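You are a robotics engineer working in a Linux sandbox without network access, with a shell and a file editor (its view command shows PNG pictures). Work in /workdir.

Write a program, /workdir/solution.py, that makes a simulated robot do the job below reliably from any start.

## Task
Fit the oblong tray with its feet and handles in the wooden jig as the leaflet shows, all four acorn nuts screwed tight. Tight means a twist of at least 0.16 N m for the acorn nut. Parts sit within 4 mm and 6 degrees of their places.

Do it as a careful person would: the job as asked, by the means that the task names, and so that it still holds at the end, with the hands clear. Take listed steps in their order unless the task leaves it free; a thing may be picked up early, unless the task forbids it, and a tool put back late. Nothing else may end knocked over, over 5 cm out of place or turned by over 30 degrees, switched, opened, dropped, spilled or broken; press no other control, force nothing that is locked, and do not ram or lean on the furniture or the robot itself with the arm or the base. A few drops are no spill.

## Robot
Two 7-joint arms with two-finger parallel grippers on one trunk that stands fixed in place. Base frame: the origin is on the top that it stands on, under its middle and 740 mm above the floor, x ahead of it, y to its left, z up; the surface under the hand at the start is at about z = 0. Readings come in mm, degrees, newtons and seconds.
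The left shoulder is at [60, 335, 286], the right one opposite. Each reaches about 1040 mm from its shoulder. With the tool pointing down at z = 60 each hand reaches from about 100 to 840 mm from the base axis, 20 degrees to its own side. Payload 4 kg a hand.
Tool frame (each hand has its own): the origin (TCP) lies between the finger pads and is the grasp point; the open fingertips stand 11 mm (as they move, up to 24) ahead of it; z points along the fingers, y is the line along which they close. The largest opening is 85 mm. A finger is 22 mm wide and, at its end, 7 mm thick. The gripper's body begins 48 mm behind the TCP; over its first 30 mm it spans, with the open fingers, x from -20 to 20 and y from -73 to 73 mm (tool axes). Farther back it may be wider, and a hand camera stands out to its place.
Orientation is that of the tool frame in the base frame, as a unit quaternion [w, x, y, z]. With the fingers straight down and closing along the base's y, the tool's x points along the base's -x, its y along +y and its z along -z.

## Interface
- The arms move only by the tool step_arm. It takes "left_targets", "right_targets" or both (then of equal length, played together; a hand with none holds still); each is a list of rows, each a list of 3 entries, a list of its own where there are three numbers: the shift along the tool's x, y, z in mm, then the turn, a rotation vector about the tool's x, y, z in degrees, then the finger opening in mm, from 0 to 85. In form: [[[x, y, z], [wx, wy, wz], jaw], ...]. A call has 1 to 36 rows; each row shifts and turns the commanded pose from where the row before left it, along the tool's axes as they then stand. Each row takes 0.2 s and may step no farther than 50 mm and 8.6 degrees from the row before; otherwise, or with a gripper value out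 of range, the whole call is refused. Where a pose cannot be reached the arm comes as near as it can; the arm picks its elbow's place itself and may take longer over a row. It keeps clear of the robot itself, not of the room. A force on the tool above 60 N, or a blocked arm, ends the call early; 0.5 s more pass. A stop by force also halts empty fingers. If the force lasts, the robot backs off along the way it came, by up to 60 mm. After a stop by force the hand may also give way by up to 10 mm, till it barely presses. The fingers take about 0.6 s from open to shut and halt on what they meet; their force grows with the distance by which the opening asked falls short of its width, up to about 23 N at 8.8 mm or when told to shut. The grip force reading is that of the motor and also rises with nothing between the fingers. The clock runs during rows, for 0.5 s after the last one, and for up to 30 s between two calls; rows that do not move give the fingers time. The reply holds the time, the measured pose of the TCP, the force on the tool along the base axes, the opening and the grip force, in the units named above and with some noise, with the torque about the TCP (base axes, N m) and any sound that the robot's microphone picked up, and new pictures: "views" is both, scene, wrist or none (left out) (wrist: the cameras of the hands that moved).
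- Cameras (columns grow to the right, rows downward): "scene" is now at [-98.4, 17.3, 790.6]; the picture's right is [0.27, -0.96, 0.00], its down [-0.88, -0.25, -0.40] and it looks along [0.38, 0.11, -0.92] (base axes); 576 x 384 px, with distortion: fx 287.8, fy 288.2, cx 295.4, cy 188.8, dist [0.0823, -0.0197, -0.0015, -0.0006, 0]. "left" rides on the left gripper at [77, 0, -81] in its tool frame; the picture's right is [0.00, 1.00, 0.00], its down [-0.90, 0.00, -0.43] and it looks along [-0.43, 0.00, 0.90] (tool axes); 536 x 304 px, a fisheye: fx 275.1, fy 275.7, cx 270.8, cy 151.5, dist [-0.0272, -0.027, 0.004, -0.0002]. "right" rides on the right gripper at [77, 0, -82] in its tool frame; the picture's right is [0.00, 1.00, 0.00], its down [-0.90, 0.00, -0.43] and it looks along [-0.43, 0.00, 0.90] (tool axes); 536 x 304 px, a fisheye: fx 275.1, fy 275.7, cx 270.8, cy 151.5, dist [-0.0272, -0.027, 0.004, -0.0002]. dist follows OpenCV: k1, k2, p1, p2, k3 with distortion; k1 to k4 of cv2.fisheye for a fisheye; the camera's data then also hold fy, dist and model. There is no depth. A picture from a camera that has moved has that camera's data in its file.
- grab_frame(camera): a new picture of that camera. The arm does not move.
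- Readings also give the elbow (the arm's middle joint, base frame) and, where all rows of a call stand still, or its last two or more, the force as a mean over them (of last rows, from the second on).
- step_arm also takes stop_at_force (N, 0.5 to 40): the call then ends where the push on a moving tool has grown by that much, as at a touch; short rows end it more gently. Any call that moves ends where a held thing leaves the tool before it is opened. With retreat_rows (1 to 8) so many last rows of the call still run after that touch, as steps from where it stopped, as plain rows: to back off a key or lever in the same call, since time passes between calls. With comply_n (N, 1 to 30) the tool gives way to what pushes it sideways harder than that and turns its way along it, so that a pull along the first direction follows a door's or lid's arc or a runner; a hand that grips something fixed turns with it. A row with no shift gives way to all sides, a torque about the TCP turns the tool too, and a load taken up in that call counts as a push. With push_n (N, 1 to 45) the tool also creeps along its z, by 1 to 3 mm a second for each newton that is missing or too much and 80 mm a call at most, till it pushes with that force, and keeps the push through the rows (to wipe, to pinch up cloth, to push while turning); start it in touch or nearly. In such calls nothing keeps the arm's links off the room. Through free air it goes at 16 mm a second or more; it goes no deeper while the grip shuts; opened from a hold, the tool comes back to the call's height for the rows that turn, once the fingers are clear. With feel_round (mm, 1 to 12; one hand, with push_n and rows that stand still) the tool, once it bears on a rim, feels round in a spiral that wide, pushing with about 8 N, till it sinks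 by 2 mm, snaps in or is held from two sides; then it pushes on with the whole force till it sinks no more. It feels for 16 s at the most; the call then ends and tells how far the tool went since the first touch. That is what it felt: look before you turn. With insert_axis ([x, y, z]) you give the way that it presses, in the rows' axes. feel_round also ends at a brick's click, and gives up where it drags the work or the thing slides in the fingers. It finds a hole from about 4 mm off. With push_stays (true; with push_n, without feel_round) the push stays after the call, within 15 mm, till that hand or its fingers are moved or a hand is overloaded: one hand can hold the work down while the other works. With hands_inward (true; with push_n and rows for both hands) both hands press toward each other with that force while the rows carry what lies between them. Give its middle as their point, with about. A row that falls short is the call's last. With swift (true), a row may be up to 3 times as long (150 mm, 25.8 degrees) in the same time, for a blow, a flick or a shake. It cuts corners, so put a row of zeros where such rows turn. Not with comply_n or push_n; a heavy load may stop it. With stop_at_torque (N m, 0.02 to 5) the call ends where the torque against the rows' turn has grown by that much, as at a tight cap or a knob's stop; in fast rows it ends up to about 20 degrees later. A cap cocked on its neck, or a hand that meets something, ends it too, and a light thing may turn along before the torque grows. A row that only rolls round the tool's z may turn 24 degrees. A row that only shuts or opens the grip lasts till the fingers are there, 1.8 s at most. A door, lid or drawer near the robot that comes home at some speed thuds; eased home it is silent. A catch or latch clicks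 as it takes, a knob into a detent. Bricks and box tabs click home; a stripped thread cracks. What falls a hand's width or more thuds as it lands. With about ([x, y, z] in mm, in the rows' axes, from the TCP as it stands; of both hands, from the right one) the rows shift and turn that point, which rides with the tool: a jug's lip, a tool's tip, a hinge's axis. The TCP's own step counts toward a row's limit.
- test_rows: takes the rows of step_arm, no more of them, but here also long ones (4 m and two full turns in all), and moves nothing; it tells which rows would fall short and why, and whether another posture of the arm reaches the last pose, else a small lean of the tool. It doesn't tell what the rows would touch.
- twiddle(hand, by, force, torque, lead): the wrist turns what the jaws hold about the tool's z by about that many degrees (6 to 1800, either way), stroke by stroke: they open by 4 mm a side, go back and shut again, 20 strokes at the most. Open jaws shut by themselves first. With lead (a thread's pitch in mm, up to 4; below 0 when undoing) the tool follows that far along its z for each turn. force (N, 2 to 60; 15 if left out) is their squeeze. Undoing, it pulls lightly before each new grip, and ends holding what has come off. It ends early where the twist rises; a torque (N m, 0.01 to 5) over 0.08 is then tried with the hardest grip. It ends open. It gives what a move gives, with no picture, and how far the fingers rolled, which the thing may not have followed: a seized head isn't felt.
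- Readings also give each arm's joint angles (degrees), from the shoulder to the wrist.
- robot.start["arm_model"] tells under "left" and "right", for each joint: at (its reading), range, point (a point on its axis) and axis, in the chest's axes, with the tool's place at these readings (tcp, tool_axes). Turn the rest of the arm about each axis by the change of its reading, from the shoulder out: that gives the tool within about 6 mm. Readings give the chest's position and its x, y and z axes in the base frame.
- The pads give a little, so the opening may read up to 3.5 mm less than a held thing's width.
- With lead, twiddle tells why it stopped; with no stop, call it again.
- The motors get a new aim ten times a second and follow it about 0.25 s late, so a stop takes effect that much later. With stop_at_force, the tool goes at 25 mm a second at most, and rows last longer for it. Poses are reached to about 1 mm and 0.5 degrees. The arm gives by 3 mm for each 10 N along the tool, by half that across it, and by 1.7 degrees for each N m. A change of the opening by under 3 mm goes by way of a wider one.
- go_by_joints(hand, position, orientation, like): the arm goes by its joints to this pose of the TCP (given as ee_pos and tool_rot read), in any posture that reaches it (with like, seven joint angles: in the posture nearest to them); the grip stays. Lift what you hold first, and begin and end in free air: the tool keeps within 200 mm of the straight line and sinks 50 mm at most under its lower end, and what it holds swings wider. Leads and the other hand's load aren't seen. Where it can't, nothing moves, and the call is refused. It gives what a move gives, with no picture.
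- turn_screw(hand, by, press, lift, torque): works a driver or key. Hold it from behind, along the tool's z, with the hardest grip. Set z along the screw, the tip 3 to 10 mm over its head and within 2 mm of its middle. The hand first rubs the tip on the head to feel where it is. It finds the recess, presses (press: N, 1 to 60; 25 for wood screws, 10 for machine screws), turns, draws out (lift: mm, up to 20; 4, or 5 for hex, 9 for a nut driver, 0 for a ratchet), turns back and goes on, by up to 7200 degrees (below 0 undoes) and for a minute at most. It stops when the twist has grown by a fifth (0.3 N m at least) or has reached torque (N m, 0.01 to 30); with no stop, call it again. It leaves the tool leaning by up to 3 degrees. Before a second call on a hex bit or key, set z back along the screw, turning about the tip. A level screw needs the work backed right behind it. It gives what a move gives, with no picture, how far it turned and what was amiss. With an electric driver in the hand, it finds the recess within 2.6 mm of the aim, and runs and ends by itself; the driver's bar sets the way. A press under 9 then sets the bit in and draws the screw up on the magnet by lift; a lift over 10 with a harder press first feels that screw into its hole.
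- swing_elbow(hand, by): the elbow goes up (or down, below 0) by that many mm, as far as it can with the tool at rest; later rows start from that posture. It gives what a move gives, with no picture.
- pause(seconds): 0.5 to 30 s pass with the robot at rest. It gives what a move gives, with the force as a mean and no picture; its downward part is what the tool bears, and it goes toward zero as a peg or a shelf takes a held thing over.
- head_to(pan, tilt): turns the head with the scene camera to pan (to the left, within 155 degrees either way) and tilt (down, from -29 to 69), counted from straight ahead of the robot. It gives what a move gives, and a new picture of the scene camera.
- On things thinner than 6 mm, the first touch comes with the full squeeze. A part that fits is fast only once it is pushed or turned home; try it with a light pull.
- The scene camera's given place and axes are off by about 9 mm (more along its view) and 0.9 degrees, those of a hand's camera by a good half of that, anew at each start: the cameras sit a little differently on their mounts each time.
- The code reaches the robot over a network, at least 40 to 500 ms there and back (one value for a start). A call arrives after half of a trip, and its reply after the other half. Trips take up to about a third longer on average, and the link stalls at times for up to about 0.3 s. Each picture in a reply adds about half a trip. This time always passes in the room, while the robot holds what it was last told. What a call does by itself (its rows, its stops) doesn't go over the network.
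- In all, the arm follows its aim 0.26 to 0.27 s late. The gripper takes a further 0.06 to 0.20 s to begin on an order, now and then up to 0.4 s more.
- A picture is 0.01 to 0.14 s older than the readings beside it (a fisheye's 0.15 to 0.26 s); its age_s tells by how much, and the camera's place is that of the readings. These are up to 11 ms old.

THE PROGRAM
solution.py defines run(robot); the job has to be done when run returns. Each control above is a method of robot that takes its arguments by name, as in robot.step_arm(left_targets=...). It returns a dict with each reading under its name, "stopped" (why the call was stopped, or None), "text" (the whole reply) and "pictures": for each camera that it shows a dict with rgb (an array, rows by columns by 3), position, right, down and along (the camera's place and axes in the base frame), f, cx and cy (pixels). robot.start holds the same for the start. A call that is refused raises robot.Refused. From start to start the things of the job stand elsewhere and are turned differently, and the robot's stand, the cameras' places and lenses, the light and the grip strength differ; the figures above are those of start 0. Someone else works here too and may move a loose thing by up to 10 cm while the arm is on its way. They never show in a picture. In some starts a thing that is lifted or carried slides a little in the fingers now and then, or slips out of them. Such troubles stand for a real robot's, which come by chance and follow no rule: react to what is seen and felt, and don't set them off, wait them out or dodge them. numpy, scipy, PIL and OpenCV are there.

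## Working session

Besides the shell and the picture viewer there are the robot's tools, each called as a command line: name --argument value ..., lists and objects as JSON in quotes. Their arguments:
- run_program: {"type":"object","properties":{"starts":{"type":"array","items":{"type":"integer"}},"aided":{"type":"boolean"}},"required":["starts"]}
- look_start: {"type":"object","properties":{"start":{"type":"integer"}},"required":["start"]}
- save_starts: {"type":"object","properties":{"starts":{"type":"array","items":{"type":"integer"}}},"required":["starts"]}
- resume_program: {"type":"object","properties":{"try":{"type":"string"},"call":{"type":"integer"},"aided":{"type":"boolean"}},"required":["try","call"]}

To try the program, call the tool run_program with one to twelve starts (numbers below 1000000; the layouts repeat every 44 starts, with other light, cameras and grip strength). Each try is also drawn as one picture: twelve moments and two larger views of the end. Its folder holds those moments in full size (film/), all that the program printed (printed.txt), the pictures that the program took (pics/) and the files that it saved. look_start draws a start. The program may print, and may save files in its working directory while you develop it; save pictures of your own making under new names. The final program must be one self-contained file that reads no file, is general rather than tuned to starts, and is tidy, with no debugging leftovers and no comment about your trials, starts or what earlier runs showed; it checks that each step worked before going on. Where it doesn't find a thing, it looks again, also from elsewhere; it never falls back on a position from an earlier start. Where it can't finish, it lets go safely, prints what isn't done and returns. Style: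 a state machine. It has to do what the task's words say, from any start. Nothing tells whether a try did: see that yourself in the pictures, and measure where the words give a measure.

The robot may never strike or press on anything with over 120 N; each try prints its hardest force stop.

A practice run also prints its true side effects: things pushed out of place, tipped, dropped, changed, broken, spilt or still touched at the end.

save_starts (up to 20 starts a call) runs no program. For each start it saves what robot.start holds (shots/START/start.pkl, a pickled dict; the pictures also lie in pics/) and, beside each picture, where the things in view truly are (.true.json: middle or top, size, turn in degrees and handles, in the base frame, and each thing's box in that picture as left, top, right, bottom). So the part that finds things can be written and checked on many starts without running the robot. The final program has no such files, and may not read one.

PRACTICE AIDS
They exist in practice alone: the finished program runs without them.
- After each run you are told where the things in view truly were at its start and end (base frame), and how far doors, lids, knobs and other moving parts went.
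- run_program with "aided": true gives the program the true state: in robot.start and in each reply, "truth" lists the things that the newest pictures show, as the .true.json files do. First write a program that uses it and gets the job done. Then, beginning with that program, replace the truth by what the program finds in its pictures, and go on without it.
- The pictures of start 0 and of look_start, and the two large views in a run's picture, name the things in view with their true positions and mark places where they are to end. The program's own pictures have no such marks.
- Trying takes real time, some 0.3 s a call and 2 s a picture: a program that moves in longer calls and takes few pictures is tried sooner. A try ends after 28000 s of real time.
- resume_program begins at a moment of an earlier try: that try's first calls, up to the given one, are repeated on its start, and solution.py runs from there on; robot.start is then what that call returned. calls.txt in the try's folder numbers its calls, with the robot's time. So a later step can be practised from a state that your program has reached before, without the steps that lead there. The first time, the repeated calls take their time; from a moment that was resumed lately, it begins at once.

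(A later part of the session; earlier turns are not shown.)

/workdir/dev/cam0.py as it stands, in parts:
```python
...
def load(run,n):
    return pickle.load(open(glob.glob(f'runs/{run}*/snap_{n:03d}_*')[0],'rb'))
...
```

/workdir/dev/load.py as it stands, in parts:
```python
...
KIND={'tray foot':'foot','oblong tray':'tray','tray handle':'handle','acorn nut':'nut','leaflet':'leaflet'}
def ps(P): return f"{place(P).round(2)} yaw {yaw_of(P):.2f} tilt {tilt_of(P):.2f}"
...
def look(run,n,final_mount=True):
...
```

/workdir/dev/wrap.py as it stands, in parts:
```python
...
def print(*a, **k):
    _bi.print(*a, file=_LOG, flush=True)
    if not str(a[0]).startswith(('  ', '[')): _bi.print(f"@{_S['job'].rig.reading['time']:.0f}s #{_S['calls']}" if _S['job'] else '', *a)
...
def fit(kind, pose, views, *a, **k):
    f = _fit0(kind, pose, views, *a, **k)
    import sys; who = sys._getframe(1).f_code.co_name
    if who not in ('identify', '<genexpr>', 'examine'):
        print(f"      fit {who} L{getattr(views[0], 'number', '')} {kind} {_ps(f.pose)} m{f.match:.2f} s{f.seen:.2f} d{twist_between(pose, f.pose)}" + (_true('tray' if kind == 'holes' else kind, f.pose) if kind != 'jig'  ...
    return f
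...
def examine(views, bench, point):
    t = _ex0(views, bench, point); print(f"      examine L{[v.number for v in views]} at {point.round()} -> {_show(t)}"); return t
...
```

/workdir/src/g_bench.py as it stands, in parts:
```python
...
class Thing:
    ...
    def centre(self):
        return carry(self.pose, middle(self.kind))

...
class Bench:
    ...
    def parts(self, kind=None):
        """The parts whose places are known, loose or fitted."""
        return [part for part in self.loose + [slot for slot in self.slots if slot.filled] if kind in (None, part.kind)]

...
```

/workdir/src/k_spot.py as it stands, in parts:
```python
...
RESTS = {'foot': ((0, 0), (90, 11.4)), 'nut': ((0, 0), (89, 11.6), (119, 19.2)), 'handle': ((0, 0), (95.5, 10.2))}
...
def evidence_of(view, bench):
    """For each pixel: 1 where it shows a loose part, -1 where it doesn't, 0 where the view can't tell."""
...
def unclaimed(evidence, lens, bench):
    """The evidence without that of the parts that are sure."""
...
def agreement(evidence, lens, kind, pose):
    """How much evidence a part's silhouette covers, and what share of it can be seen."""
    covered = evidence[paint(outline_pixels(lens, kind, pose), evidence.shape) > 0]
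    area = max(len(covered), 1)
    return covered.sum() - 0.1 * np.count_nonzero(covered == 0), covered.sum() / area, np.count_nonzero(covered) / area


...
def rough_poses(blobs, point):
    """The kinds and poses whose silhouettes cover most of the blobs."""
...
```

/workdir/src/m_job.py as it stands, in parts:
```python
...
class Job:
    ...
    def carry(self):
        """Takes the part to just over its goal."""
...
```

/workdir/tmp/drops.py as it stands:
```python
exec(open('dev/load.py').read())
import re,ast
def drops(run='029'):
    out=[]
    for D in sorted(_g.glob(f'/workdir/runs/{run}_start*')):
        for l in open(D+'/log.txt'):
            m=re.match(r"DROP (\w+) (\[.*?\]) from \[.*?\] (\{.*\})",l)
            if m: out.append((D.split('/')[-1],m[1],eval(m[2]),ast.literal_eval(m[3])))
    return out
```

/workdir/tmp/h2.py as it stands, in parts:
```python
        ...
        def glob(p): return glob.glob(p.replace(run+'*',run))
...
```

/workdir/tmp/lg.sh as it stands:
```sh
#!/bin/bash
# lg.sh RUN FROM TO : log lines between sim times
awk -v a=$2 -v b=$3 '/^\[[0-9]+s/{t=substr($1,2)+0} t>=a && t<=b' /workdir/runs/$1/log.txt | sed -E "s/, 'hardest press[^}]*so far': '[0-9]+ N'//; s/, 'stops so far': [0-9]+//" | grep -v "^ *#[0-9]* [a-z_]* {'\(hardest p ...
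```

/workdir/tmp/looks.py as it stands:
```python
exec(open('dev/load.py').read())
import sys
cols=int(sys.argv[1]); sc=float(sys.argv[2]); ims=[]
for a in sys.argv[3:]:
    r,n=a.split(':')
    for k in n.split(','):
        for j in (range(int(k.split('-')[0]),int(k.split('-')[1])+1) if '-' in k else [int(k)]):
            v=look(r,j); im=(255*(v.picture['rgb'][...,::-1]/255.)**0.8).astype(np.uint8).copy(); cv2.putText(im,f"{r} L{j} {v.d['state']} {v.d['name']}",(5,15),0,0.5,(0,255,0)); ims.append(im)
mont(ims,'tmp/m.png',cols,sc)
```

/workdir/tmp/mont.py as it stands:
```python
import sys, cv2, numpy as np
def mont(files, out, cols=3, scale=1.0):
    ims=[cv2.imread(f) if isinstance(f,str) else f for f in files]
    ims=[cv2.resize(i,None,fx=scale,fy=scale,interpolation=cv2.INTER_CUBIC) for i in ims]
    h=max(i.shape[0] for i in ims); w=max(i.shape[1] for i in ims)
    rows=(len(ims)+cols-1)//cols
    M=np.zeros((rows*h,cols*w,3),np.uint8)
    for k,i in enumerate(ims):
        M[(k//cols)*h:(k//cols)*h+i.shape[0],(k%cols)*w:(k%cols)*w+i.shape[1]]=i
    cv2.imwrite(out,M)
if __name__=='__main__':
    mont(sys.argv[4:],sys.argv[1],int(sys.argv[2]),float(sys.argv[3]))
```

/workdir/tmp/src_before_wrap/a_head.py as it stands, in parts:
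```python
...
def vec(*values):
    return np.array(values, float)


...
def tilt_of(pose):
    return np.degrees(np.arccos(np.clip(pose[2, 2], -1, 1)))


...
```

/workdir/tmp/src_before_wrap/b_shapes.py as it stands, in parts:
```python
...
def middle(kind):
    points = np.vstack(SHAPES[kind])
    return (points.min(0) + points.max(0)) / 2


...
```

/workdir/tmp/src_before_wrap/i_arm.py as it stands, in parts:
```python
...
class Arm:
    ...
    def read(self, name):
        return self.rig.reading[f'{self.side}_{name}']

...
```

View /workdir/tmp/m.png

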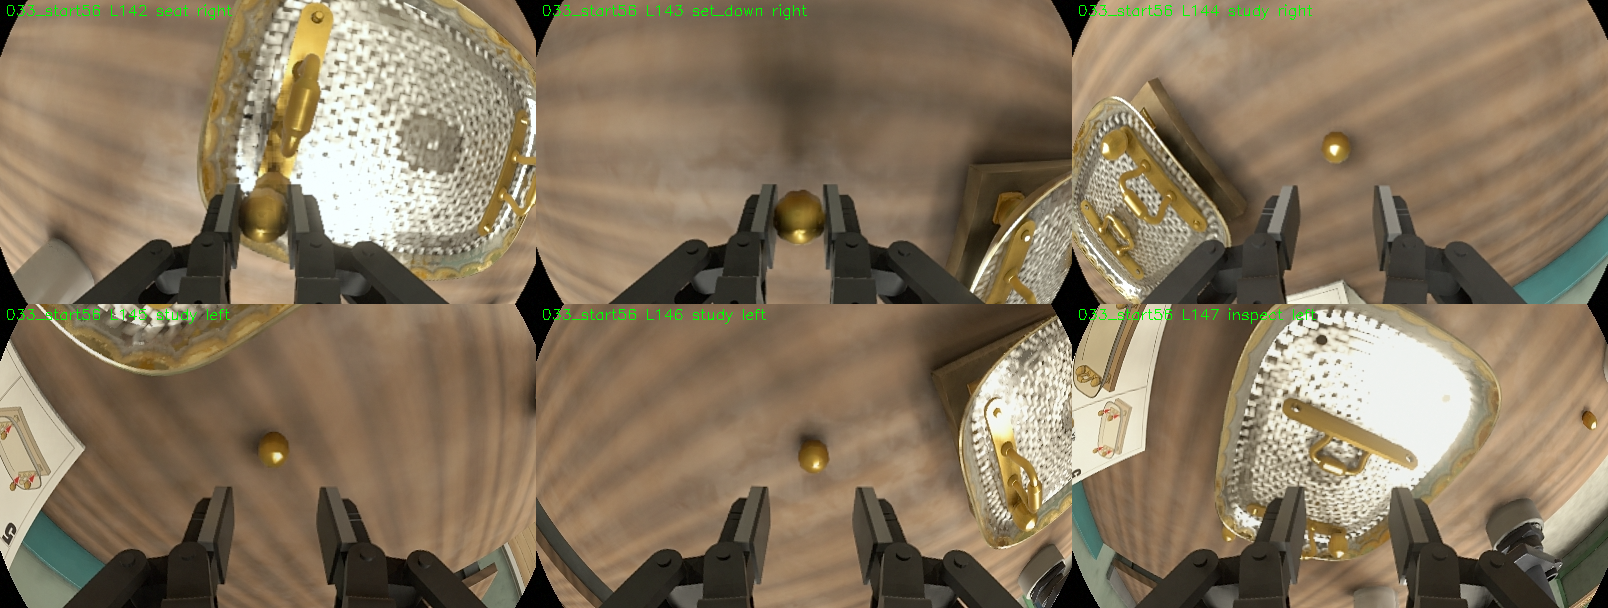

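```bash
cd /workdir && bash tmp/lg.sh 033_start62 785 900 260; python3 tmp/looks.py 3 1.0 033_start62:74-85; python3 - <<'E'
exec(open('/workdir/dev/load.py').read())
v=look('033_start62',78); print([t for t in v.truth if 'handle' in t['name']])
E
```

```text
[788s #437 cpu101] carry
HARNESS drop handle at (349.3 13.5 113.2 y95.9 t0.1) row 8/10 width 0.2
the handle has slipped out of the fingers
[797s #442 cpu101] recover
[797s #442 cpu101] choose
[797s #442 cpu101] take_stock
[797s #442 cpu101] study
      examine L[74, 75] at [349.  13.  70.] -> NONE
      examine L[74, 75, 76] at [349.  13.  70.] -> NONE
      spot L74 nut q0.00 (347 34 46) err[-19.3 139.0 45.5 y0.0 T0 z0] | nut q0.00 (333 70 46) err[-33.0 174.8 45.5 y0.0 T0 z0]
      spot L75 handle-lying q0.66 (341 29 56) err[0.3 -1.7 -0.1 y0.2 T95 z42]
      spot L76 nut q0.00 (340 36 46) err[-26.0 141.5 45.5 y0.0 T0 z0] | nut q0.00 (340 76 46) err[-25.8 180.6 45.5 y0.0 T0 z0]
[818s #456 cpu104] take_stock
[818s #456 cpu104] study
      examine L[77, 78] at [339.  53.  54.] -> NONE
      examine L[77, 78, 79] at [339.  53.  54.] -> NONE
      spot L77 nut q0.00 (351 35 46) err[-14.9 139.7 45.5 y0.0 T0 z0] | nut q0.00 (337 74 46) err[-29.1 179.4 45.5 y0.0 T0 z0]
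      spot L78 handle-lying q0.94 (342 30 56) err[0.7 -0.9 -0.1 y0.3 T95 z42]
      spot L79 nut q0.00 (342 69 46) err[-23.9 173.6 45.5 y0.0 T0 z0] | nut q0.00 (390 36 46) err[24.3 141.2 45.5 y0.0 T0 z0]
[844s #470 cpu107] take_stock
[844s #470 cpu107] study
      examine L[80, 81] at [340.  54.  54.] -> NONE
      examine L[80, 81, 82] at [340.  54.  54.] -> NONE
      spot L80 handle-lying q0.52 (342 30 56) err[0.6 -0.8 -0.1 y0.2 T95 z42]
      spot L81 nut q0.00 (326 50 46) err[-39.8 155.0 45.5 y0.0 T0 z0]
      spot L82 handle-lying q0.90 (342 30 56) err[0.8 -1.0 -0.1 y0.3 T95 z42]
[873s #484 cpu109] take_stock
[873s #484 cpu109] study
      examine L[83, 84] at [340.  54.  54.] -> NONE
      examine L[83, 84, 85] at [340.  54.  54.] -> NONE
      spot L83 nut q0.00 (362 47 46) err[-4.2 152.4 45.5 y0.0 T0 z0]
      spot L84 nut q0.00 (390 36 46) err[23.9 141.1 45.5 y0.0 T0 z0] | nut q0.00 (344 69 46) err[-21.5 173.8 45.5 y0.0 T0 z0]
      spot L85 handle-lying q1.00 (342 30 56) err[0.8 -1.2 -0.1 y0.3 T95 z42]
[895s #497 cpu111] take_stock
      spot L86 
      spot L87 
      spot L88 
      spot L89 
      spot L90 
      spot L91 
[{'name': 'tray handle', 'centre': [339.0, 55.0, 54.0], 'size': [20.0, 124.0, 50.0], 'yaw': -85.0, 'tilt': 95, 'foot_top_z': [42.0, 66.0]}, {'name': 'tray handle', 'centre': [331.0, 252.0, 71.0], 'size': [20.0, 124.0, 50.0], 'yaw': -90.0, 'tilt': 0, 'foot_top_z': [46.0, 97.0]}]
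```

View /workdir/tmp/m.png

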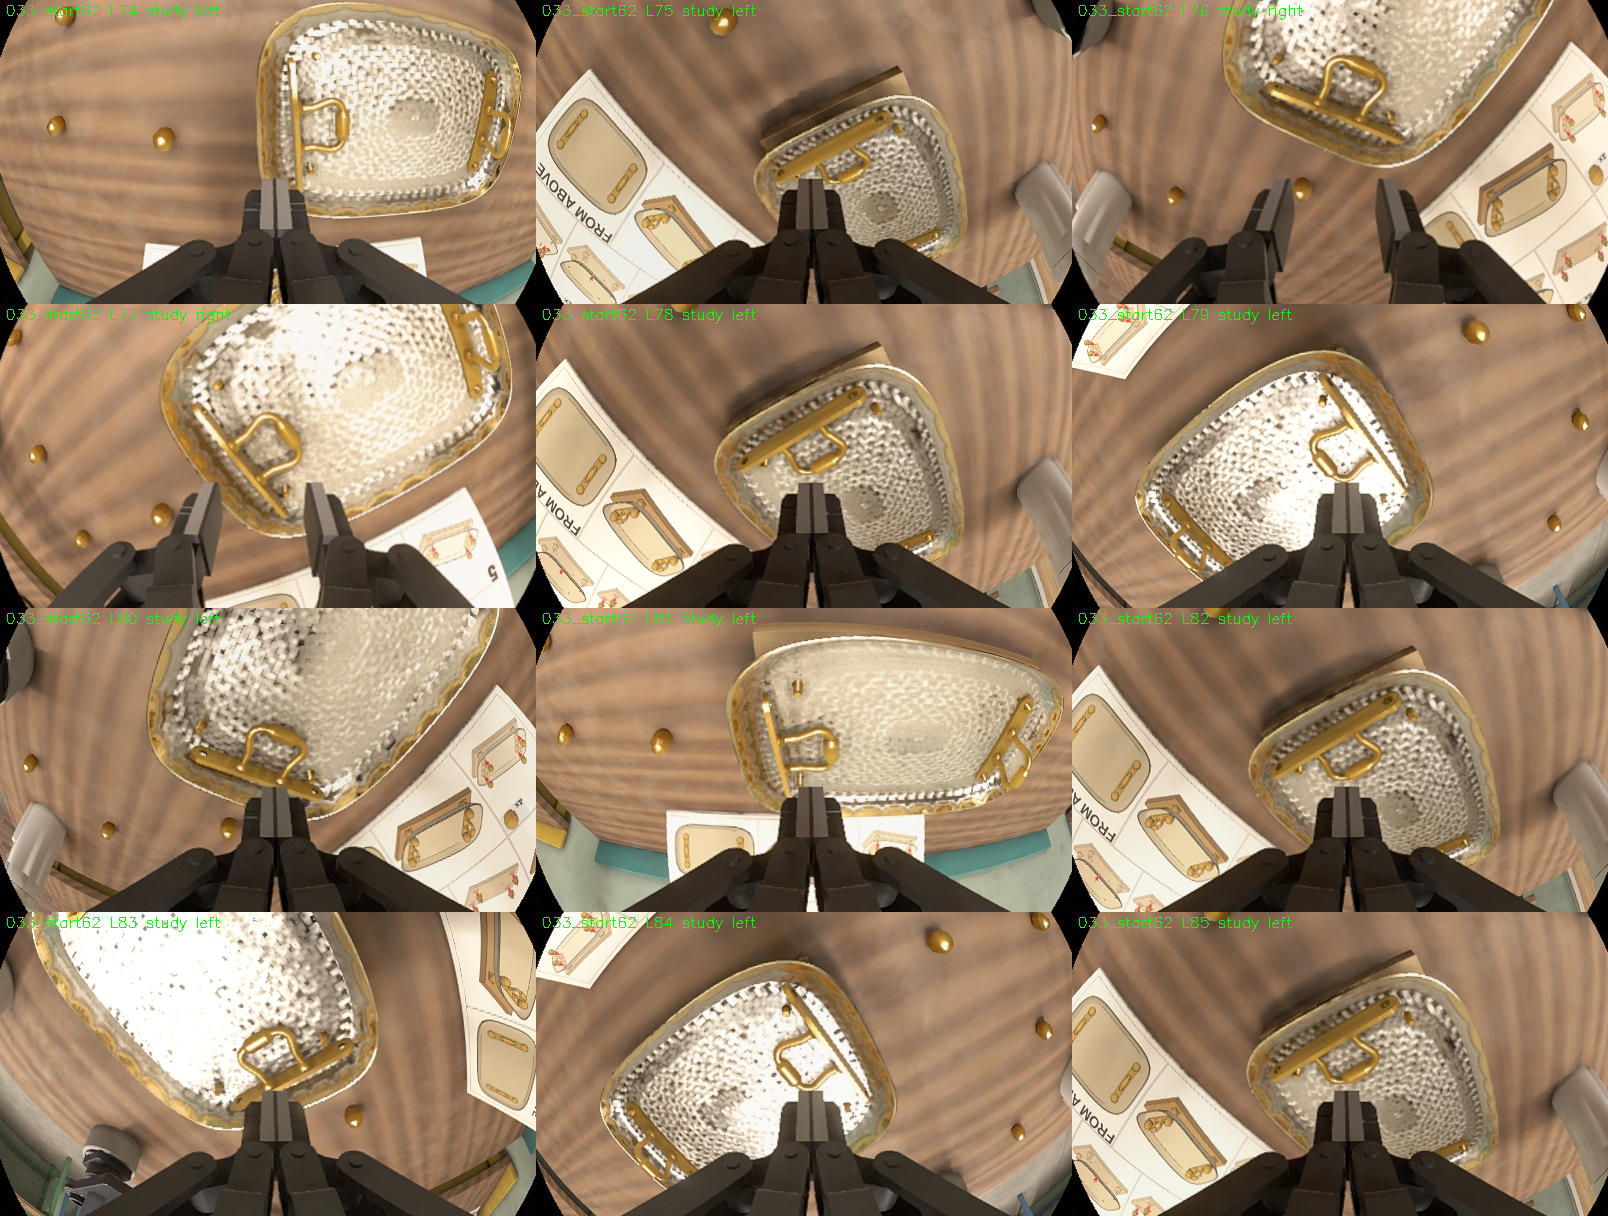

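```bash
cd /workdir && cat tmp/v2.py; cat > tmp/d8.py <<'E'
exec(open('dev/load.py').read())
ims=[]
for ns in ([74,75,76],[77,78,79],[80,81,82],[83,84,85]):
    views=[look('033_start62',n) for n in ns]; bench=views[0].bench; point=vec(340,54,54)
    hint=[p for p in look('033_start62',83).bench.loose if p.kind=='handle'][0]
    evidences = [unclaimed(evidence_of(view, bench), view.lens, bench) for view in views]
    blobs = [blob for blob in map(blob_near, views, evidences, itertools.repeat(point)) if blob]
    ims+=[cv2.cvtColor(((e+1)*127).astype(np.uint8),cv2.COLOR_GRAY2BGR) for e in evidences]
    print(ns,len(blobs))
    for kind,pose in [('handle',hint.pose)]+rough_poses(blobs,point)[:5]:
        found = fit(kind, pose, views, (5, 5, 5, 15, 15, 15), (5, 3, 2, 1.5, 1.5))
        gains, purities, _ = zip(*[agreement(evidence, view.lens, kind, found.pose) for evidence, view in zip(evidences, views)])
        print('  ',kind,ps(found.pose),f'm{found.match:.2f} snug{found.snug:.2f}',np.round(gains),np.round(purities,2))
mont(ims,'tmp/m.png',3,0.8)
E
python3 tmp/d8.py
```

```text
exec(open('tmp/drops.py').read())
import sys
N=int(sys.argv[1]); rng=np.random.default_rng(1); ims=[]
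for run,kind,ns,t in drops():
    V=[look(run,n) for n in ns][:N]; b=V[0].bench; c=vec(*t['centre']); b.loose=[p for p in b.loose if np.linalg.norm(carry(p.pose,middle(p.kind))-c)>20 or p.kind=='tray']
    for p in b.loose: p.sure=True
    t0=time.time(); R=examine(V,b,c+rng.normal(0,6,3)); t1=time.time()-t0
    hints=[]
    for v in V:
        S=spot(v,b,unclaimed(evidence_of(v,b),v.lens,b),lambda p:v.sharpness(p)>0.65)
        hints.append(''.join(('Y' if s.quality else 'y') if np.linalg.norm(s.centre-c)<30 else ('P' if s.quality else 'p') for s in S) or '-')
    if not R: print(run[9:],ns[0],kind,t['tilt'],'NONE',hints); continue
    print(f"{run[9:]} {ns[0]} {kind:6} t{t['tilt']:3} z{t['foot_top_z'][0]:5.1f} -> {R.kind:6} t{tilt_of(R.pose):5.1f} z{underside(R.kind,R.pose):5.1f} err {(R.centre-c).round(1)} m{R.quality:.2f} {t1:.1f}s",hints, '  <<<<<' if R.kind!=kind or abs(tilt_of(R.pose)-t['tilt'])>12 else '')
[74, 75, 76] 3
   handle [342.49  30.27  55.08] yaw -85.16 tilt 95.15 m0.59 snug0.42 [-300. 1783.  604.] [-0.12  0.58  0.18]
   handle [343.12  27.53 139.08] yaw -14.41 tilt 93.69 m0.17 snug0.13 [ -958. -2268. -4149.] [-0.15 -0.34 -0.47]
[77, 78, 79] 3
   handle [342.38  30.09  55.82] yaw -83.08 tilt 96.73 m0.57 snug0.41 [ -153.  2042. -1116.] [-0.04  0.55 -0.35]
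   handle [343.59  38.87 156.3 ] yaw -104.24 tilt 108.95 m0.09 snug0.07 [-3781. -1965. -1265.] [-0.42 -0.17 -0.04]
   handle [338.31  11.   157.49] yaw 79.85 tilt 46.03 m0.11 snug0.10 [-2926. -1173. -3134.] [-0.38 -0.09 -0.24]
[80, 81, 82] 3
   handle [341.96  29.87  56.14] yaw -84.93 tilt 95.91 m0.59 snug0.45 [1756.  -78. 2224.] [ 0.5  -0.02  0.58]
   handle [338.47  44.75  53.23] yaw -54.14 tilt 98.11 m0.10 snug0.07 [-2389.  -695. -1646.] [-0.67 -0.31 -0.43]
[83, 84, 85] 2
   handle [342.54  30.26  55.08] yaw -83.05 tilt 96.17 m0.57 snug0.41 [  192. -1077.  2132.] [ 0.07 -0.35  0.57]
   handle [342.51  30.28  55.03] yaw -82.73 tilt 96.12 m0.57 snug0.41 [  179. -1081.  2132.] [ 0.07 -0.35  0.57]
```

View /workdir/tmp/m.png

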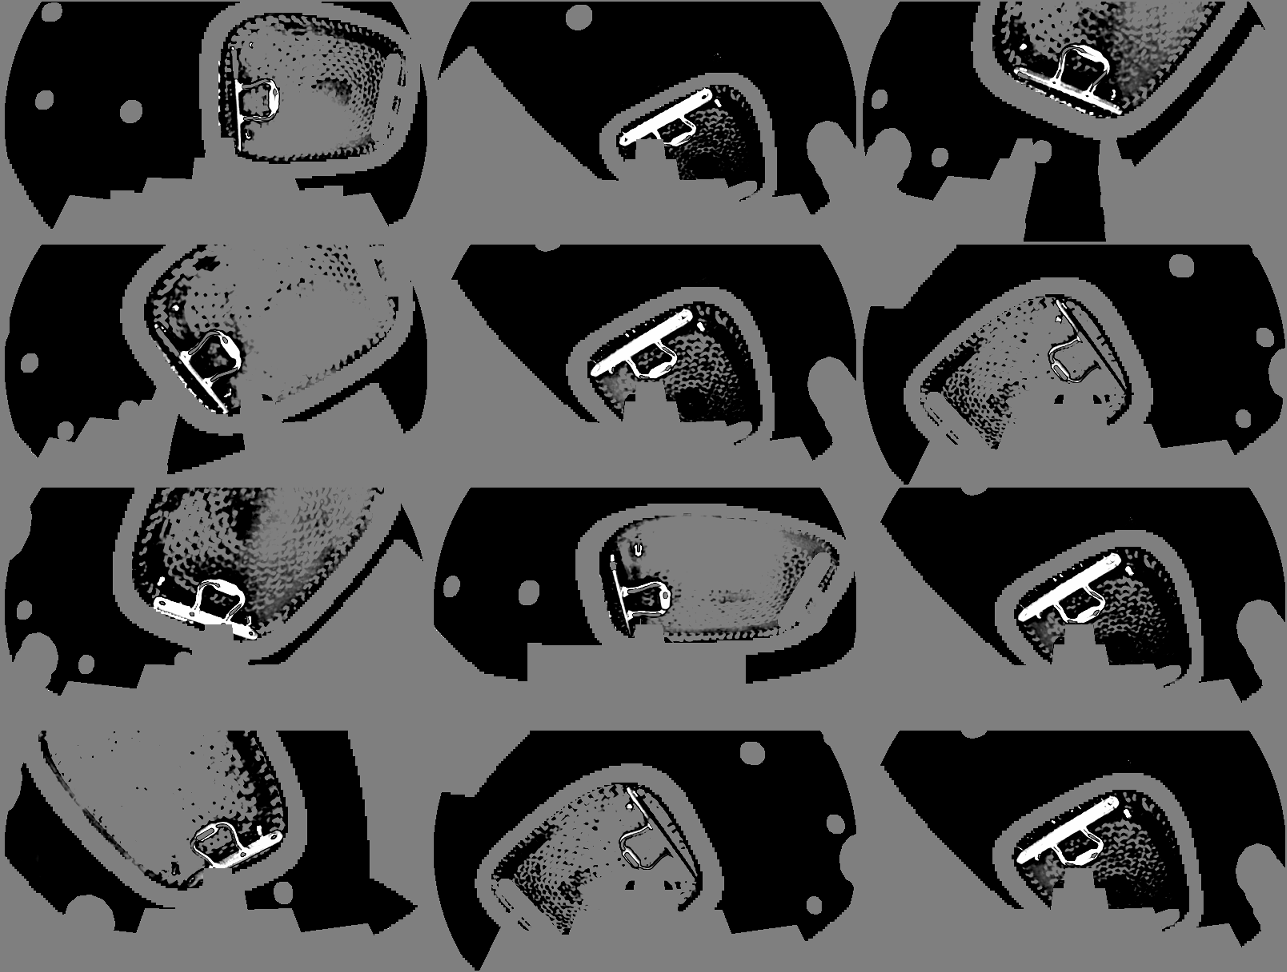

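```bash
cd /workdir && cat tmp/drops.py; cat src/e_fit.py; cat src/d_view.py | sed -n 60,170p
```

```text
exec(open('dev/load.py').read())
import re,ast
def drops(run='029'):
    out=[]
    for D in sorted(_g.glob(f'/workdir/runs/{run}_start*')):
        for l in open(D+'/log.txt'):
            m=re.match(r"DROP (\w+) (\[.*?\]) from \[.*?\] (\{.*\})",l)
            if m: out.append((D.split('/')[-1],m[1],eval(m[2]),ast.literal_eval(m[3])))
    return out


# ---------------------------------------------------------------- fitting a thing's edges to pictures

def ring(points):
    """The segments of a closed line."""
    return np.stack([points, np.roll(points, -1, 0)], 1)


def square(x, y, half_x, half_y, z):
    return box((x - half_x, x + half_x), (y - half_y, y + half_y), (z,))[[0, 1, 3, 2]]


# Edges other than the silhouette; seen from above, the thing lies to their right.
CREASES = {
    'jig': np.vstack([ring(square(0, 0, *JIG_HALF, JIG_EDGE))]
                     + [ring(square(x, y, POCKET_HALF, POCKET_HALF, JIG_EDGE - 0.5)[::-1]) for x, y in STUDS]),
    'holes': np.vstack([ring(lathe([(3.7, 1.5)], 16) + (x, y, 0)) for x, y in STUDS]),
    'leaflet': ring(sheet_points((-210, 210), (0, 265))[[0, 1, 3, 2]]),
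}


def silhouette(kind, pose, eye):
    """The outline of each convex piece as seen from the eye: its corners, and its walls of sight."""
    eye = carry(inverse(pose), eye)
    ahead = unit(middle(kind) - eye)
    across = unit(np.cross(ahead, (0.3, 0.4, 0.1)))
    axes = np.stack([across, np.cross(ahead, across)], 1)
    outlines = []
    for piece in SHAPES[kind]:
        flat = (piece - eye) @ axes / np.maximum((piece - eye) @ ahead, 1.0)[:, None]
        corners = piece[cv2.convexHull(flat.astype(np.float32), returnPoints=False)[:, 0]]
        outlines.append((corners, unit(np.cross(corners - eye, np.roll(corners, -1, 0) - eye))))
    return eye, outlines


def edge_points(kind, pose, lens):
    """Points along the edges that the lens sees, in the thing's frame, and the edges' directions."""
    if kind in CREASES:
        segments, outlines = CREASES[kind], []
    else:
        eye, outlines = silhouette(kind, pose, place(lens.pose))
        segments = np.vstack([ring(corners) for corners, _ in outlines])
    ends = lens.project(carry(pose, segments))
    run = np.r_[0, np.cumsum(np.linalg.norm(ends[:, 1] - ends[:, 0], axis=1))]
    spots = np.interp(np.linspace(0, run[-1], int(np.clip(run[-1] / 2, 30, 260)) + 2)[1:-1], run, np.arange(len(run)))
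    first, last = np.swapaxes(segments[spots.astype(int)], 0, 1)
    points, directions = first + (last - first) * (spots % 1)[:, None], unit(last - first)
    shown = np.ones(len(points), bool)
    for _, walls in outlines:
        shown &= np.min((points - eye) @ walls.T, 1) < 0.05
    return points[shown], directions[shown]


class Edges:
    """Where a view shows the edges of a thing that is about at the given pose, looked for within `reach` pixels."""

    def __init__(self, view, kind, pose, reach):
        self.view = view
        points, directions = edge_points(kind, pose, view.lens)
        pixels = view.lens.project(carry(pose, points))
        along = unit(view.lens.project(carry(pose, points + 0.1 * directions)) - pixels)
        outward = np.c_[along[:, 1], -along[:, 0]]
        offsets = np.arange(-reach - 2, reach + 2.1, 0.5)
        lines = (pixels[:, None] + outward[:, None] * offsets[:, None]).astype(np.float32)

        def across(image):
            return cv2.remap(image, lines[..., 0], lines[..., 1], cv2.INTER_CUBIC)

        inside = across(view.contrast(kind))
        clear = across(view.clear.astype(np.float32)) > 0.9
        fall = (inside[:, :-8] + inside[:, 2:-6] - inside[:, 6:-2] - inside[:, 8:]) / 2
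        fall *= clear[:, 1:-7] & clear[:, 7:-1]
        colours = across(view.smooth)
        slope = np.linalg.norm(colours[:, 3:-5] - colours[:, 5:-3], axis=-1)
        offsets = offsets[4:-4]
        rough = np.argmax(fall * (1 - 0.3 * np.abs(offsets) / reach), 1)
        near = np.abs(offsets - offsets[rough, None]) < 1.1
        rows, best = np.arange(len(points)), np.clip(np.argmax(slope * near, 1), 1, len(offsets) - 2)
        before, peak, after = (slope[rows, best + k] for k in (-1, 0, 1))
        curve = np.minimum(before - 2 * peak + after, -1e-6)
        found = offsets[best] + np.clip(0.25 * (before - after) / curve, -0.5, 0.5)
        both_sides = len(offsets) // 2 + np.array([1, 7])
        in_view = clear[:, both_sides].all(1) & (across(view.washed_out)[:, both_sides].min(1) < 0.5)
        good = in_view & (fall[rows, rough] > 0.15)
        self.points, self.outward = points[good], outward[good]
        self.pixels = (pixels + outward * found[:, None])[good]
        self.expected, self.total = np.count_nonzero(in_view), len(points)

    def misfit(self, pose):
        return np.sum((self.view.lens.project(carry(pose, self.points)) - self.pixels) * self.outward, 1)


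def settle(measure, slack, reaches):
    """The numbers that bring a model's edges onto those seen; `slack` is how far each may be from zero.

    measure(numbers, reach) looks for the edges and returns their misfit as a function of the numbers.
    """
    numbers, free = np.zeros(len(slack)), np.flatnonzero(slack)
    stiffness = np.diag(1 / np.asarray(slack, float)[free] ** 2)
    for reach in reaches:
        misfit = measure(numbers, reach)
        errors = misfit(numbers)
        slopes = np.stack([(misfit(numbers + 0.05 * np.eye(len(slack))[k]) - errors) / 0.05 for k in free], 1)
        step = np.zeros(len(free))
        for scale in reach * vec(1, 0.6, 0.4, 0.25, 0.25):
            weighted = slopes.T / (1 + ((errors + slopes @ step) / scale) ** 2)
            step = -np.linalg.solve(weighted @ slopes + stiffness, weighted @ errors + stiffness @ numbers[free])
        numbers[free] += step
    return numbers


@dataclass
class Fit:
    pose: np.ndarray
    match: float    # the share of the edges in view that the pictures bear out
    seen: float     # the share of all edges that are in view
    snug: float     # like the match, but each edge counts for more the nearer it is


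def fit(kind, pose, views, slack, reaches=(5, 3, 2, 1.5), axes=np.eye(4)):
    """Refines a pose by a twist about the thing's middle, on the given axes."""
    pivot = shift(*carry(pose, middle(kind)))
    pivot[:3, :3] = axes[:3, :3]

    def moved(twist):
        return pivot @ shift(*twist[:3]) @ turn(*twist[3:]) @ inverse(pivot) @ pose

    def measure(twist, reach):
        edges[:] = [Edges(view, kind, moved(twist), reach) for view in views]
        return misfit

    def misfit(twist):
        return np.concatenate([seen.misfit(moved(twist)) for seen in edges])

    edges = []
    twist = settle(measure, slack, reaches)
    expected = sum(seen.expected for seen in edges)
    errors = np.abs(misfit(twist))
    return Fit(moved(twist), match=np.count_nonzero(errors < 1) / max(expected, 1),
               seen=expected / sum(seen.total for seen in edges),
               snug=np.sum(1 / (1 + (errors / 0.5) ** 2)) / max(expected, 1))


def calibrate(jig, views):
    """Refines the jig's pose and the mounts of the views' cameras together; returns the pose and each view's match."""
    cameras = list({id(view.camera): view.camera for view in views}.values())
    mounts = np.array([camera.mount for camera in cameras])

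    def apply(numbers):
        for camera, mount in zip(cameras, mounts + numbers[3:].reshape(-1, 6)):
            camera.mount = mount
        for view in views:
            view.refocus()
        return nudged(jig, vec(*numbers[:2], 0, 0, 0, numbers[2]))

    def measure(numbers, reach):
        pose = apply(numbers)
        edges[:] = [Edges(view, 'jig', pose, reach) for view in views]
        return misfit

    def misfit(numbers):
        pose = apply(numbers)
        return np.concatenate([seen.misfit(pose) for seen in edges])

    edges = []
    slack = np.r_[30, 30, 5, [4, 4, 4, 0.4, 0.4, 0.4] * len(cameras)]
    pose = apply(settle(measure, slack, (22, 16, 10, 6, 3, 2, 1.5, 1.5)))
    return pose, [np.count_nonzero(np.abs(seen.misfit(pose)) < 1) / max(seen.expected, 1) for seen in edges]

def table_colour(picture):
    """The colour of the table's wood: the reddest of the common colours in front of the robot."""
    colours = cv2.blur(picture['rgb'].astype(np.float32), (3, 3))[::3, ::3] + 1
    rows, columns = np.indices(colours.shape[:2]) * 3
    ground = Lens(picture).on_level(np.stack([columns, rows], -1), 0)
    hues = colours[..., 1:] / colours[..., :2]
    brown = (np.all((hues > 0.6) & (hues < 0.92), -1) & (colours[..., 0] > 45)
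             & np.all(np.abs(ground[..., :2] - (350, 0)) < 480, -1))
    if np.count_nonzero(brown) < 100:
        return TABLE_WOOD
    colours, hues = colours[brown], hues[brown]
    near = hues[:, 0] < np.percentile(hues[:, 0], 15) + 0.05
    for _ in range(6):
        near = np.all(np.abs(hues - np.median(hues[near], 0)) < 0.05, 1)
    return colours[near].mean(0)


class View:
    """A picture, with its colours judged against the table's and with the robot masked out."""

    def __init__(self, picture, camera, balls, blocks):
        self.picture, self.camera = picture, camera
        self.smooth = cv2.GaussianBlur((picture['rgb'] * (TABLE_WOOD / camera.wood)).astype(np.float32), (0, 0), 0.6)
        self.contrasts = {}
        self.refocus()
        lens = self.lens
        hidden = np.zeros(self.smooth.shape[:2], np.uint8)
        if lens.fisheye:
            hidden[:] = 1
            cv2.circle(hidden, tuple(int(c) for c in lens.centre), int(0.97 * lens.focal[0]), 0, -1)
        sight = unit(balls[:, :3] - place(lens.pose))
        across = unit(np.cross(sight, (0.1, 0.2, 1.0)))
        angles = np.linspace(0, 2 * np.pi, 12, endpoint=False)[:, None]
        rims = balls[:, None, :3] + balls[:, None, 3:] * (across[:, None] * np.cos(angles)
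                                                          + np.cross(sight, across)[:, None] * np.sin(angles))
        for points in list(rims[sight @ lens.pose[:3, 2] > 0.35]) + blocks:
            cv2.fillConvexPoly(hidden, cv2.convexHull(np.round(lens.project(points)).astype(np.int32)), 1)
        self.clear = cv2.dilate(hidden, np.ones((3, 3), np.uint8)) == 0
        self.clear[[0, 1, -2, -1]] = self.clear[:, [0, 1, -2, -1]] = False

    def refocus(self):
        self.lens = Lens(self.picture, self.camera.mount)

    @cached_property
    def tones(self):
        """How much greener, bluer and lighter than the table each pixel is, as logarithms."""
        logs = np.log((self.smooth + 4) / (TABLE_WOOD + 4).astype(np.float32))
        return logs[..., 1] - logs[..., 0], logs[..., 2] - logs[..., 1], logs[..., 1]

    def likeness(self, stuff):
        """From 0 to 1 for each pixel: how much it looks like that stuff."""
        green, blue, light = self.tones
        if stuff == 'wood':
            return ramp(np.abs(green), 0.12, 0.07) * ramp(np.abs(blue), 0.16, 0.09)
        if stuff == 'pine':
            return ramp(green, 0.14, 0.09) * ramp(blue, -0.05, -0.11) * ramp(blue, -0.4, -0.3) * ramp(light, -0.1, 0.15)
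        if stuff == 'steel':
            return ramp(green, 0.07, 0.13)
        if stuff == 'paper':
            return ramp(green, 0.08, 0.15) * ramp(light, 0.1, 0.45)
        if stuff == 'glare':
            return ramp(green, 0.06, 0.14) * ramp(light, 0.3, 0.5)
        if stuff == 'speck':
            return ramp(np.hypot(np.maximum(green, 0), np.minimum(blue, 0)), 0.1, 0.26)
        if stuff == 'bare brass':
            return ramp(blue, -0.38, -0.58)
        return ramp(blue, -0.22, -0.46)     # brass

    def share_round(self, image, size):
        """The image's mean over the clear pixels in a square round each pixel."""
        clear = self.clear.astype(np.float32)
        return cv2.blur(image * clear, (size, size)) / (cv2.blur(clear, (size, size)) + 0.01)

    @cached_property
    def washed_out(self):
        return (self.picture['rgb'].min(-1) > 235).astype(np.float32)

    def contrast(self, kind):
        """An image that is higher on that kind of thing than around it."""
        group = kind if kind in ('jig', 'tray', 'holes', 'leaflet') else 'part'
        if group not in self.contrasts:
            green, blue, light = self.tones
            if group == 'jig':
                image = self.smooth.mean(-1) / 80 * (1 - self.likeness('steel'))
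            elif group == 'tray':
                image = np.maximum(ramp(green - blue, 0.08, 0.25), self.likeness('steel'))
            elif group == 'holes':
                image = ramp(green, 0.03, 0.2) + 0.6 * light
            elif group == 'leaflet':
                image = self.likeness('paper')
            else:
                off_tray = ramp(self.share_round(self.likeness('steel'), int(self.lens.focal[0] / 3)), 0.4, 0.25)
                image = np.maximum(self.likeness('brass'), self.likeness('glare') * off_tray)
            self.contrasts[group] = image
        return self.contrasts[group]

    def sharpness(self, point):
        """Pixels for each mm at that point."""
        return self.lens.focal[0] / np.linalg.norm(point - place(self.lens.pose))

    def sample(self, image, points):
        """The image at the points' pixels; 0 where they aren't to be seen."""
        pixels = self.lens.project(points).astype(np.float32)
        return cv2.remap((image * self.clear).astype(np.float32), pixels[..., 0], pixels[..., 1], cv2.INTER_LINEAR)


@dataclass
class Camera:
    wood: np.ndarray
    mount: np.ndarray = field(default_factory=lambda: np.zeros(6))
```

```bash
cd /workdir && cat > tmp/v5.py <<'E'
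exec(open('dev/load.py').read())
import re,sys,glob
def cases():
    out=[]
    for D in sorted(glob.glob('/workdir/runs/03[0-9]_start*')):
        name=D.split('/')[-1]; seen=Counter()
        for l in open(D+'/log.txt'):
            m=re.match(r" *examine L(\[.*?\]) at \[(.*?)\] -> (\w+)(.*)",l)
            if m:
                ns=eval(m[1]); p=vec(*map(float,m[2].split())); key=(len(ns),*np.round(p[:2]/40))
                if 't0.0' in m[4] and ' 0.0 y' in m[4]: continue
                seen[key]+=1
                if seen[key]<=3 and sum(seen.values())<40: out.append((name,ns,p,m[3]))
    return out
C=cases(); part=int(sys.argv[1]); tally=Counter()
for name,ns,p,old in C[part::2]:
    V=[look(name,n) for n in ns]; b=V[0].bench
    if not V[0].truth: continue
    T=[t for v in V for t in v.truth if KIND.get(t['name']) in RESTS]
    known=[q for q in b.parts() if q.kind!='tray' and getattr(q,'sure',True)]
    T=[t for t in T if not any(q.kind==KIND[t['name']] and np.linalg.norm(carry(q.pose,middle(q.kind))-t['centre'])<6 for q in known)]
    near=min(T,key=lambda t:np.linalg.norm((vec(*t['centre'])-p)[:2]),default=None); d=np.linalg.norm((vec(*near['centre'])-p)[:2]) if near else 999
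    t0=time.time(); R=examine(V,b,p); t1=time.time()-t0
    if R:
        t=min(T,key=lambda t:np.linalg.norm(vec(*t['centre'])-R.centre),default=None)
        ok=t and KIND[t['name']]==R.kind and np.linalg.norm(vec(*t['centre'])-R.centre)<5 and abs(tilt_of(R.pose)-t.get('tilt',0))<14
        res='right' if ok else 'WRONG'
    else: res='MISSED' if d<35 else 'none'
    tally[len(ns),res]+=1
    if res in('WRONG','MISSED'): print(name,ns,p,res,'old',old,R and f'{R.kind} {R.centre.round()} t{tilt_of(R.pose):.0f} m{R.quality:.2f}',near and (near['name'],near['centre'],near.get('tilt')),f'{t1:.1f}s',flush=True)
print(sorted(tally.items()))
E
(timeout 570 python3 tmp/v5.py 0 > tmp/v5_0.txt 2>&1 &) ; timeout 570 python3 tmp/v5.py 1 > tmp/v5_1.txt 2>&1; sleep 8; cat tmp/v5_[01].txt
```

```text
031_start17 [83, 84, 85] [235.  13.  60.] MISSED old NONE None ('acorn nut', [234.0, 12.0, 61.0], 0) 0.6s
031_start17 [128, 129, 130] [ 228. -152.   60.] MISSED old NONE None ('acorn nut', [228.0, -152.0, 70.0], 0) 0.1s
031_start17 [134, 135, 136] [ 238. -157.   60.] MISSED old NONE None ('acorn nut', [228.0, -152.0, 70.0], 0) 0.9s
031_start17 [137, 138, 139] [ 225. -145.   60.] MISSED old NONE None ('acorn nut', [228.0, -152.0, 70.0], 0) 0.1s
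031_start17 [153, 154, 155] [ 218. -132.   60.] MISSED old NONE None ('acorn nut', [228.0, -152.0, 70.0], 0) 1.1s
031_start19 [91, 92] [ 429. -242.   12.] WRONG old nut nut [ 428. -246.   12.] t55 m0.87 ('acorn nut', [430.0, -242.0, 12.0], 90) 0.7s
031_start20 [37, 38] [445.  25.  42.] WRONG old foot foot [497.  19.  30.] t74 m0.68 ('tray foot', [498.0, 18.0, 30.0], 90) 0.7s
031_start21 [80, 81] [260. -22.  14.] WRONG old nut nut [248. -26.  12.] t62 m0.84 ('acorn nut', [253.0, -24.0, 12.0], 90) 0.8s
031_start24 [199, 200] [528.  -7.  13.] MISSED old NONE None ('acorn nut', [529.0, -8.0, 15.0], 0) 0.1s
033_start56 [157, 158, 159] [323. -31.  58.] MISSED old NONE None ('tray handle', [341.0, -16.0, 66.0], 99) 1.1s
033_start56 [163, 164, 165] [350. 111.  60.] MISSED old NONE None ('tray handle', [329.0, 109.0, 74.0], 5) 1.1s
033_start56 [166, 167, 168] [352. -30.  54.] MISSED old NONE None ('tray handle', [341.0, -16.0, 66.0], 99) 0.9s
033_start56 [169, 170, 171] [348.  -4.  54.] MISSED old NONE None ('tray handle', [341.0, -16.0, 66.0], 99) 0.8s
033_start56 [199, 200] [361. 111.  60.] MISSED old NONE None ('tray handle', [329.0, 109.0, 74.0], 5) 0.1s
033_start56 [223, 224] [277. 102.  34.] MISSED old NONE None ('tray foot', [267.0, 76.0, 29.0], 90) 0.1s
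033_start56 [252, 253, 254] [ 137. -370.   18.] MISSED old NONE None ('tray handle', [121.0, -391.0, 28.0], 0) 0.8s
033_start58 [33, 34] [284.  69.  42.] WRONG old foot foot [274. 122.  27.] t118 m0.58 ('tray foot', [273.0, 124.0, 30.0], 90) 0.6s
033_start60 [69, 70] [415. 151.  80.] MISSED old NONE None ('tray handle', [415.0, 150.0, 81.0], 10) 0.1s
033_start62 [77, 78] [339.  53.  54.] MISSED old NONE None ('tray handle', [339.0, 55.0, 54.0], 95) 0.7s
033_start62 [80, 81] [340.  54.  54.] MISSED old NONE None ('tray handle', [339.0, 55.0, 54.0], 95) 0.7s
033_start62 [83, 84] [340.  54.  54.] MISSED old NONE None ('tray handle', [339.0, 55.0, 54.0], 95) 0.1s
033_start62 [125, 126] [367.  36.  60.] MISSED old NONE None ('tray handle', [339.0, 55.0, 54.0], 95) 0.7s
[((2, 'MISSED'), 8), ((2, 'WRONG'), 4), ((2, 'none'), 39), ((2, 'right'), 65), ((3, 'MISSED'), 10), ((3, 'none'), 31), ((3, 'right'), 24)]
031_start17 [83, 84] [235.  13.  60.] WRONG old nut nut [232.  18.  60.] t66 m0.60 ('acorn nut', [234.0, 12.0, 61.0], 0) 0.5s
031_start17 [128, 129] [ 228. -152.   60.] MISSED old NONE None ('acorn nut', [228.0, -152.0, 70.0], 0) 0.1s
031_start17 [134, 135] [ 238. -157.   60.] MISSED old NONE None ('acorn nut', [228.0, -152.0, 70.0], 0) 0.1s
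031_start17 [137, 138] [ 225. -145.   60.] MISSED old NONE None ('acorn nut', [228.0, -152.0, 70.0], 0) 0.1s
033_start56 [157, 158] [323. -31.  58.] MISSED old NONE None ('tray handle', [341.0, -16.0, 66.0], 99) 0.8s
033_start56 [163, 164] [350. 111.  60.] MISSED old NONE None ('tray handle', [329.0, 109.0, 74.0], 5) 0.8s
033_start56 [166, 167] [352. -30.  54.] MISSED old NONE None ('tray handle', [341.0, -16.0, 66.0], 99) 0.1s
033_start56 [169, 170] [348.  -4.  54.] MISSED old NONE None ('tray handle', [341.0, -16.0, 66.0], 99) 0.1s
033_start56 [199, 200, 201] [361. 111.  60.] MISSED old handle None ('tray handle', [329.0, 109.0, 74.0], 5) 0.9s
033_start56 [252, 253] [ 137. -370.   18.] MISSED old NONE None ('tray handle', [121.0, -391.0, 28.0], 0) 0.1s
033_start58 [36, 37] [274. 122.  28.] MISSED old NONE None ('tray foot', [273.0, 124.0, 30.0], 90) 0.8s
033_start62 [77, 78, 79] [339.  53.  54.] MISSED old NONE None ('tray handle', [339.0, 55.0, 54.0], 95) 1.0s
033_start62 [80, 81, 82] [340.  54.  54.] MISSED old NONE None ('tray handle', [339.0, 55.0, 54.0], 95) 1.2s
033_start62 [83, 84, 85] [340.  54.  54.] MISSED old NONE None ('tray handle', [339.0, 55.0, 54.0], 95) 0.9s
033_start62 [125, 126, 127] [367.  36.  60.] MISSED old NONE None ('tray handle', [339.0, 55.0, 54.0], 95) 1.1s
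[((2, 'MISSED'), 9), ((2, 'WRONG'), 1), ((2, 'none'), 33), ((2, 'right'), 42), ((3, 'MISSED'), 5), ((3, 'none'), 36), ((3, 'right'), 55)]
```

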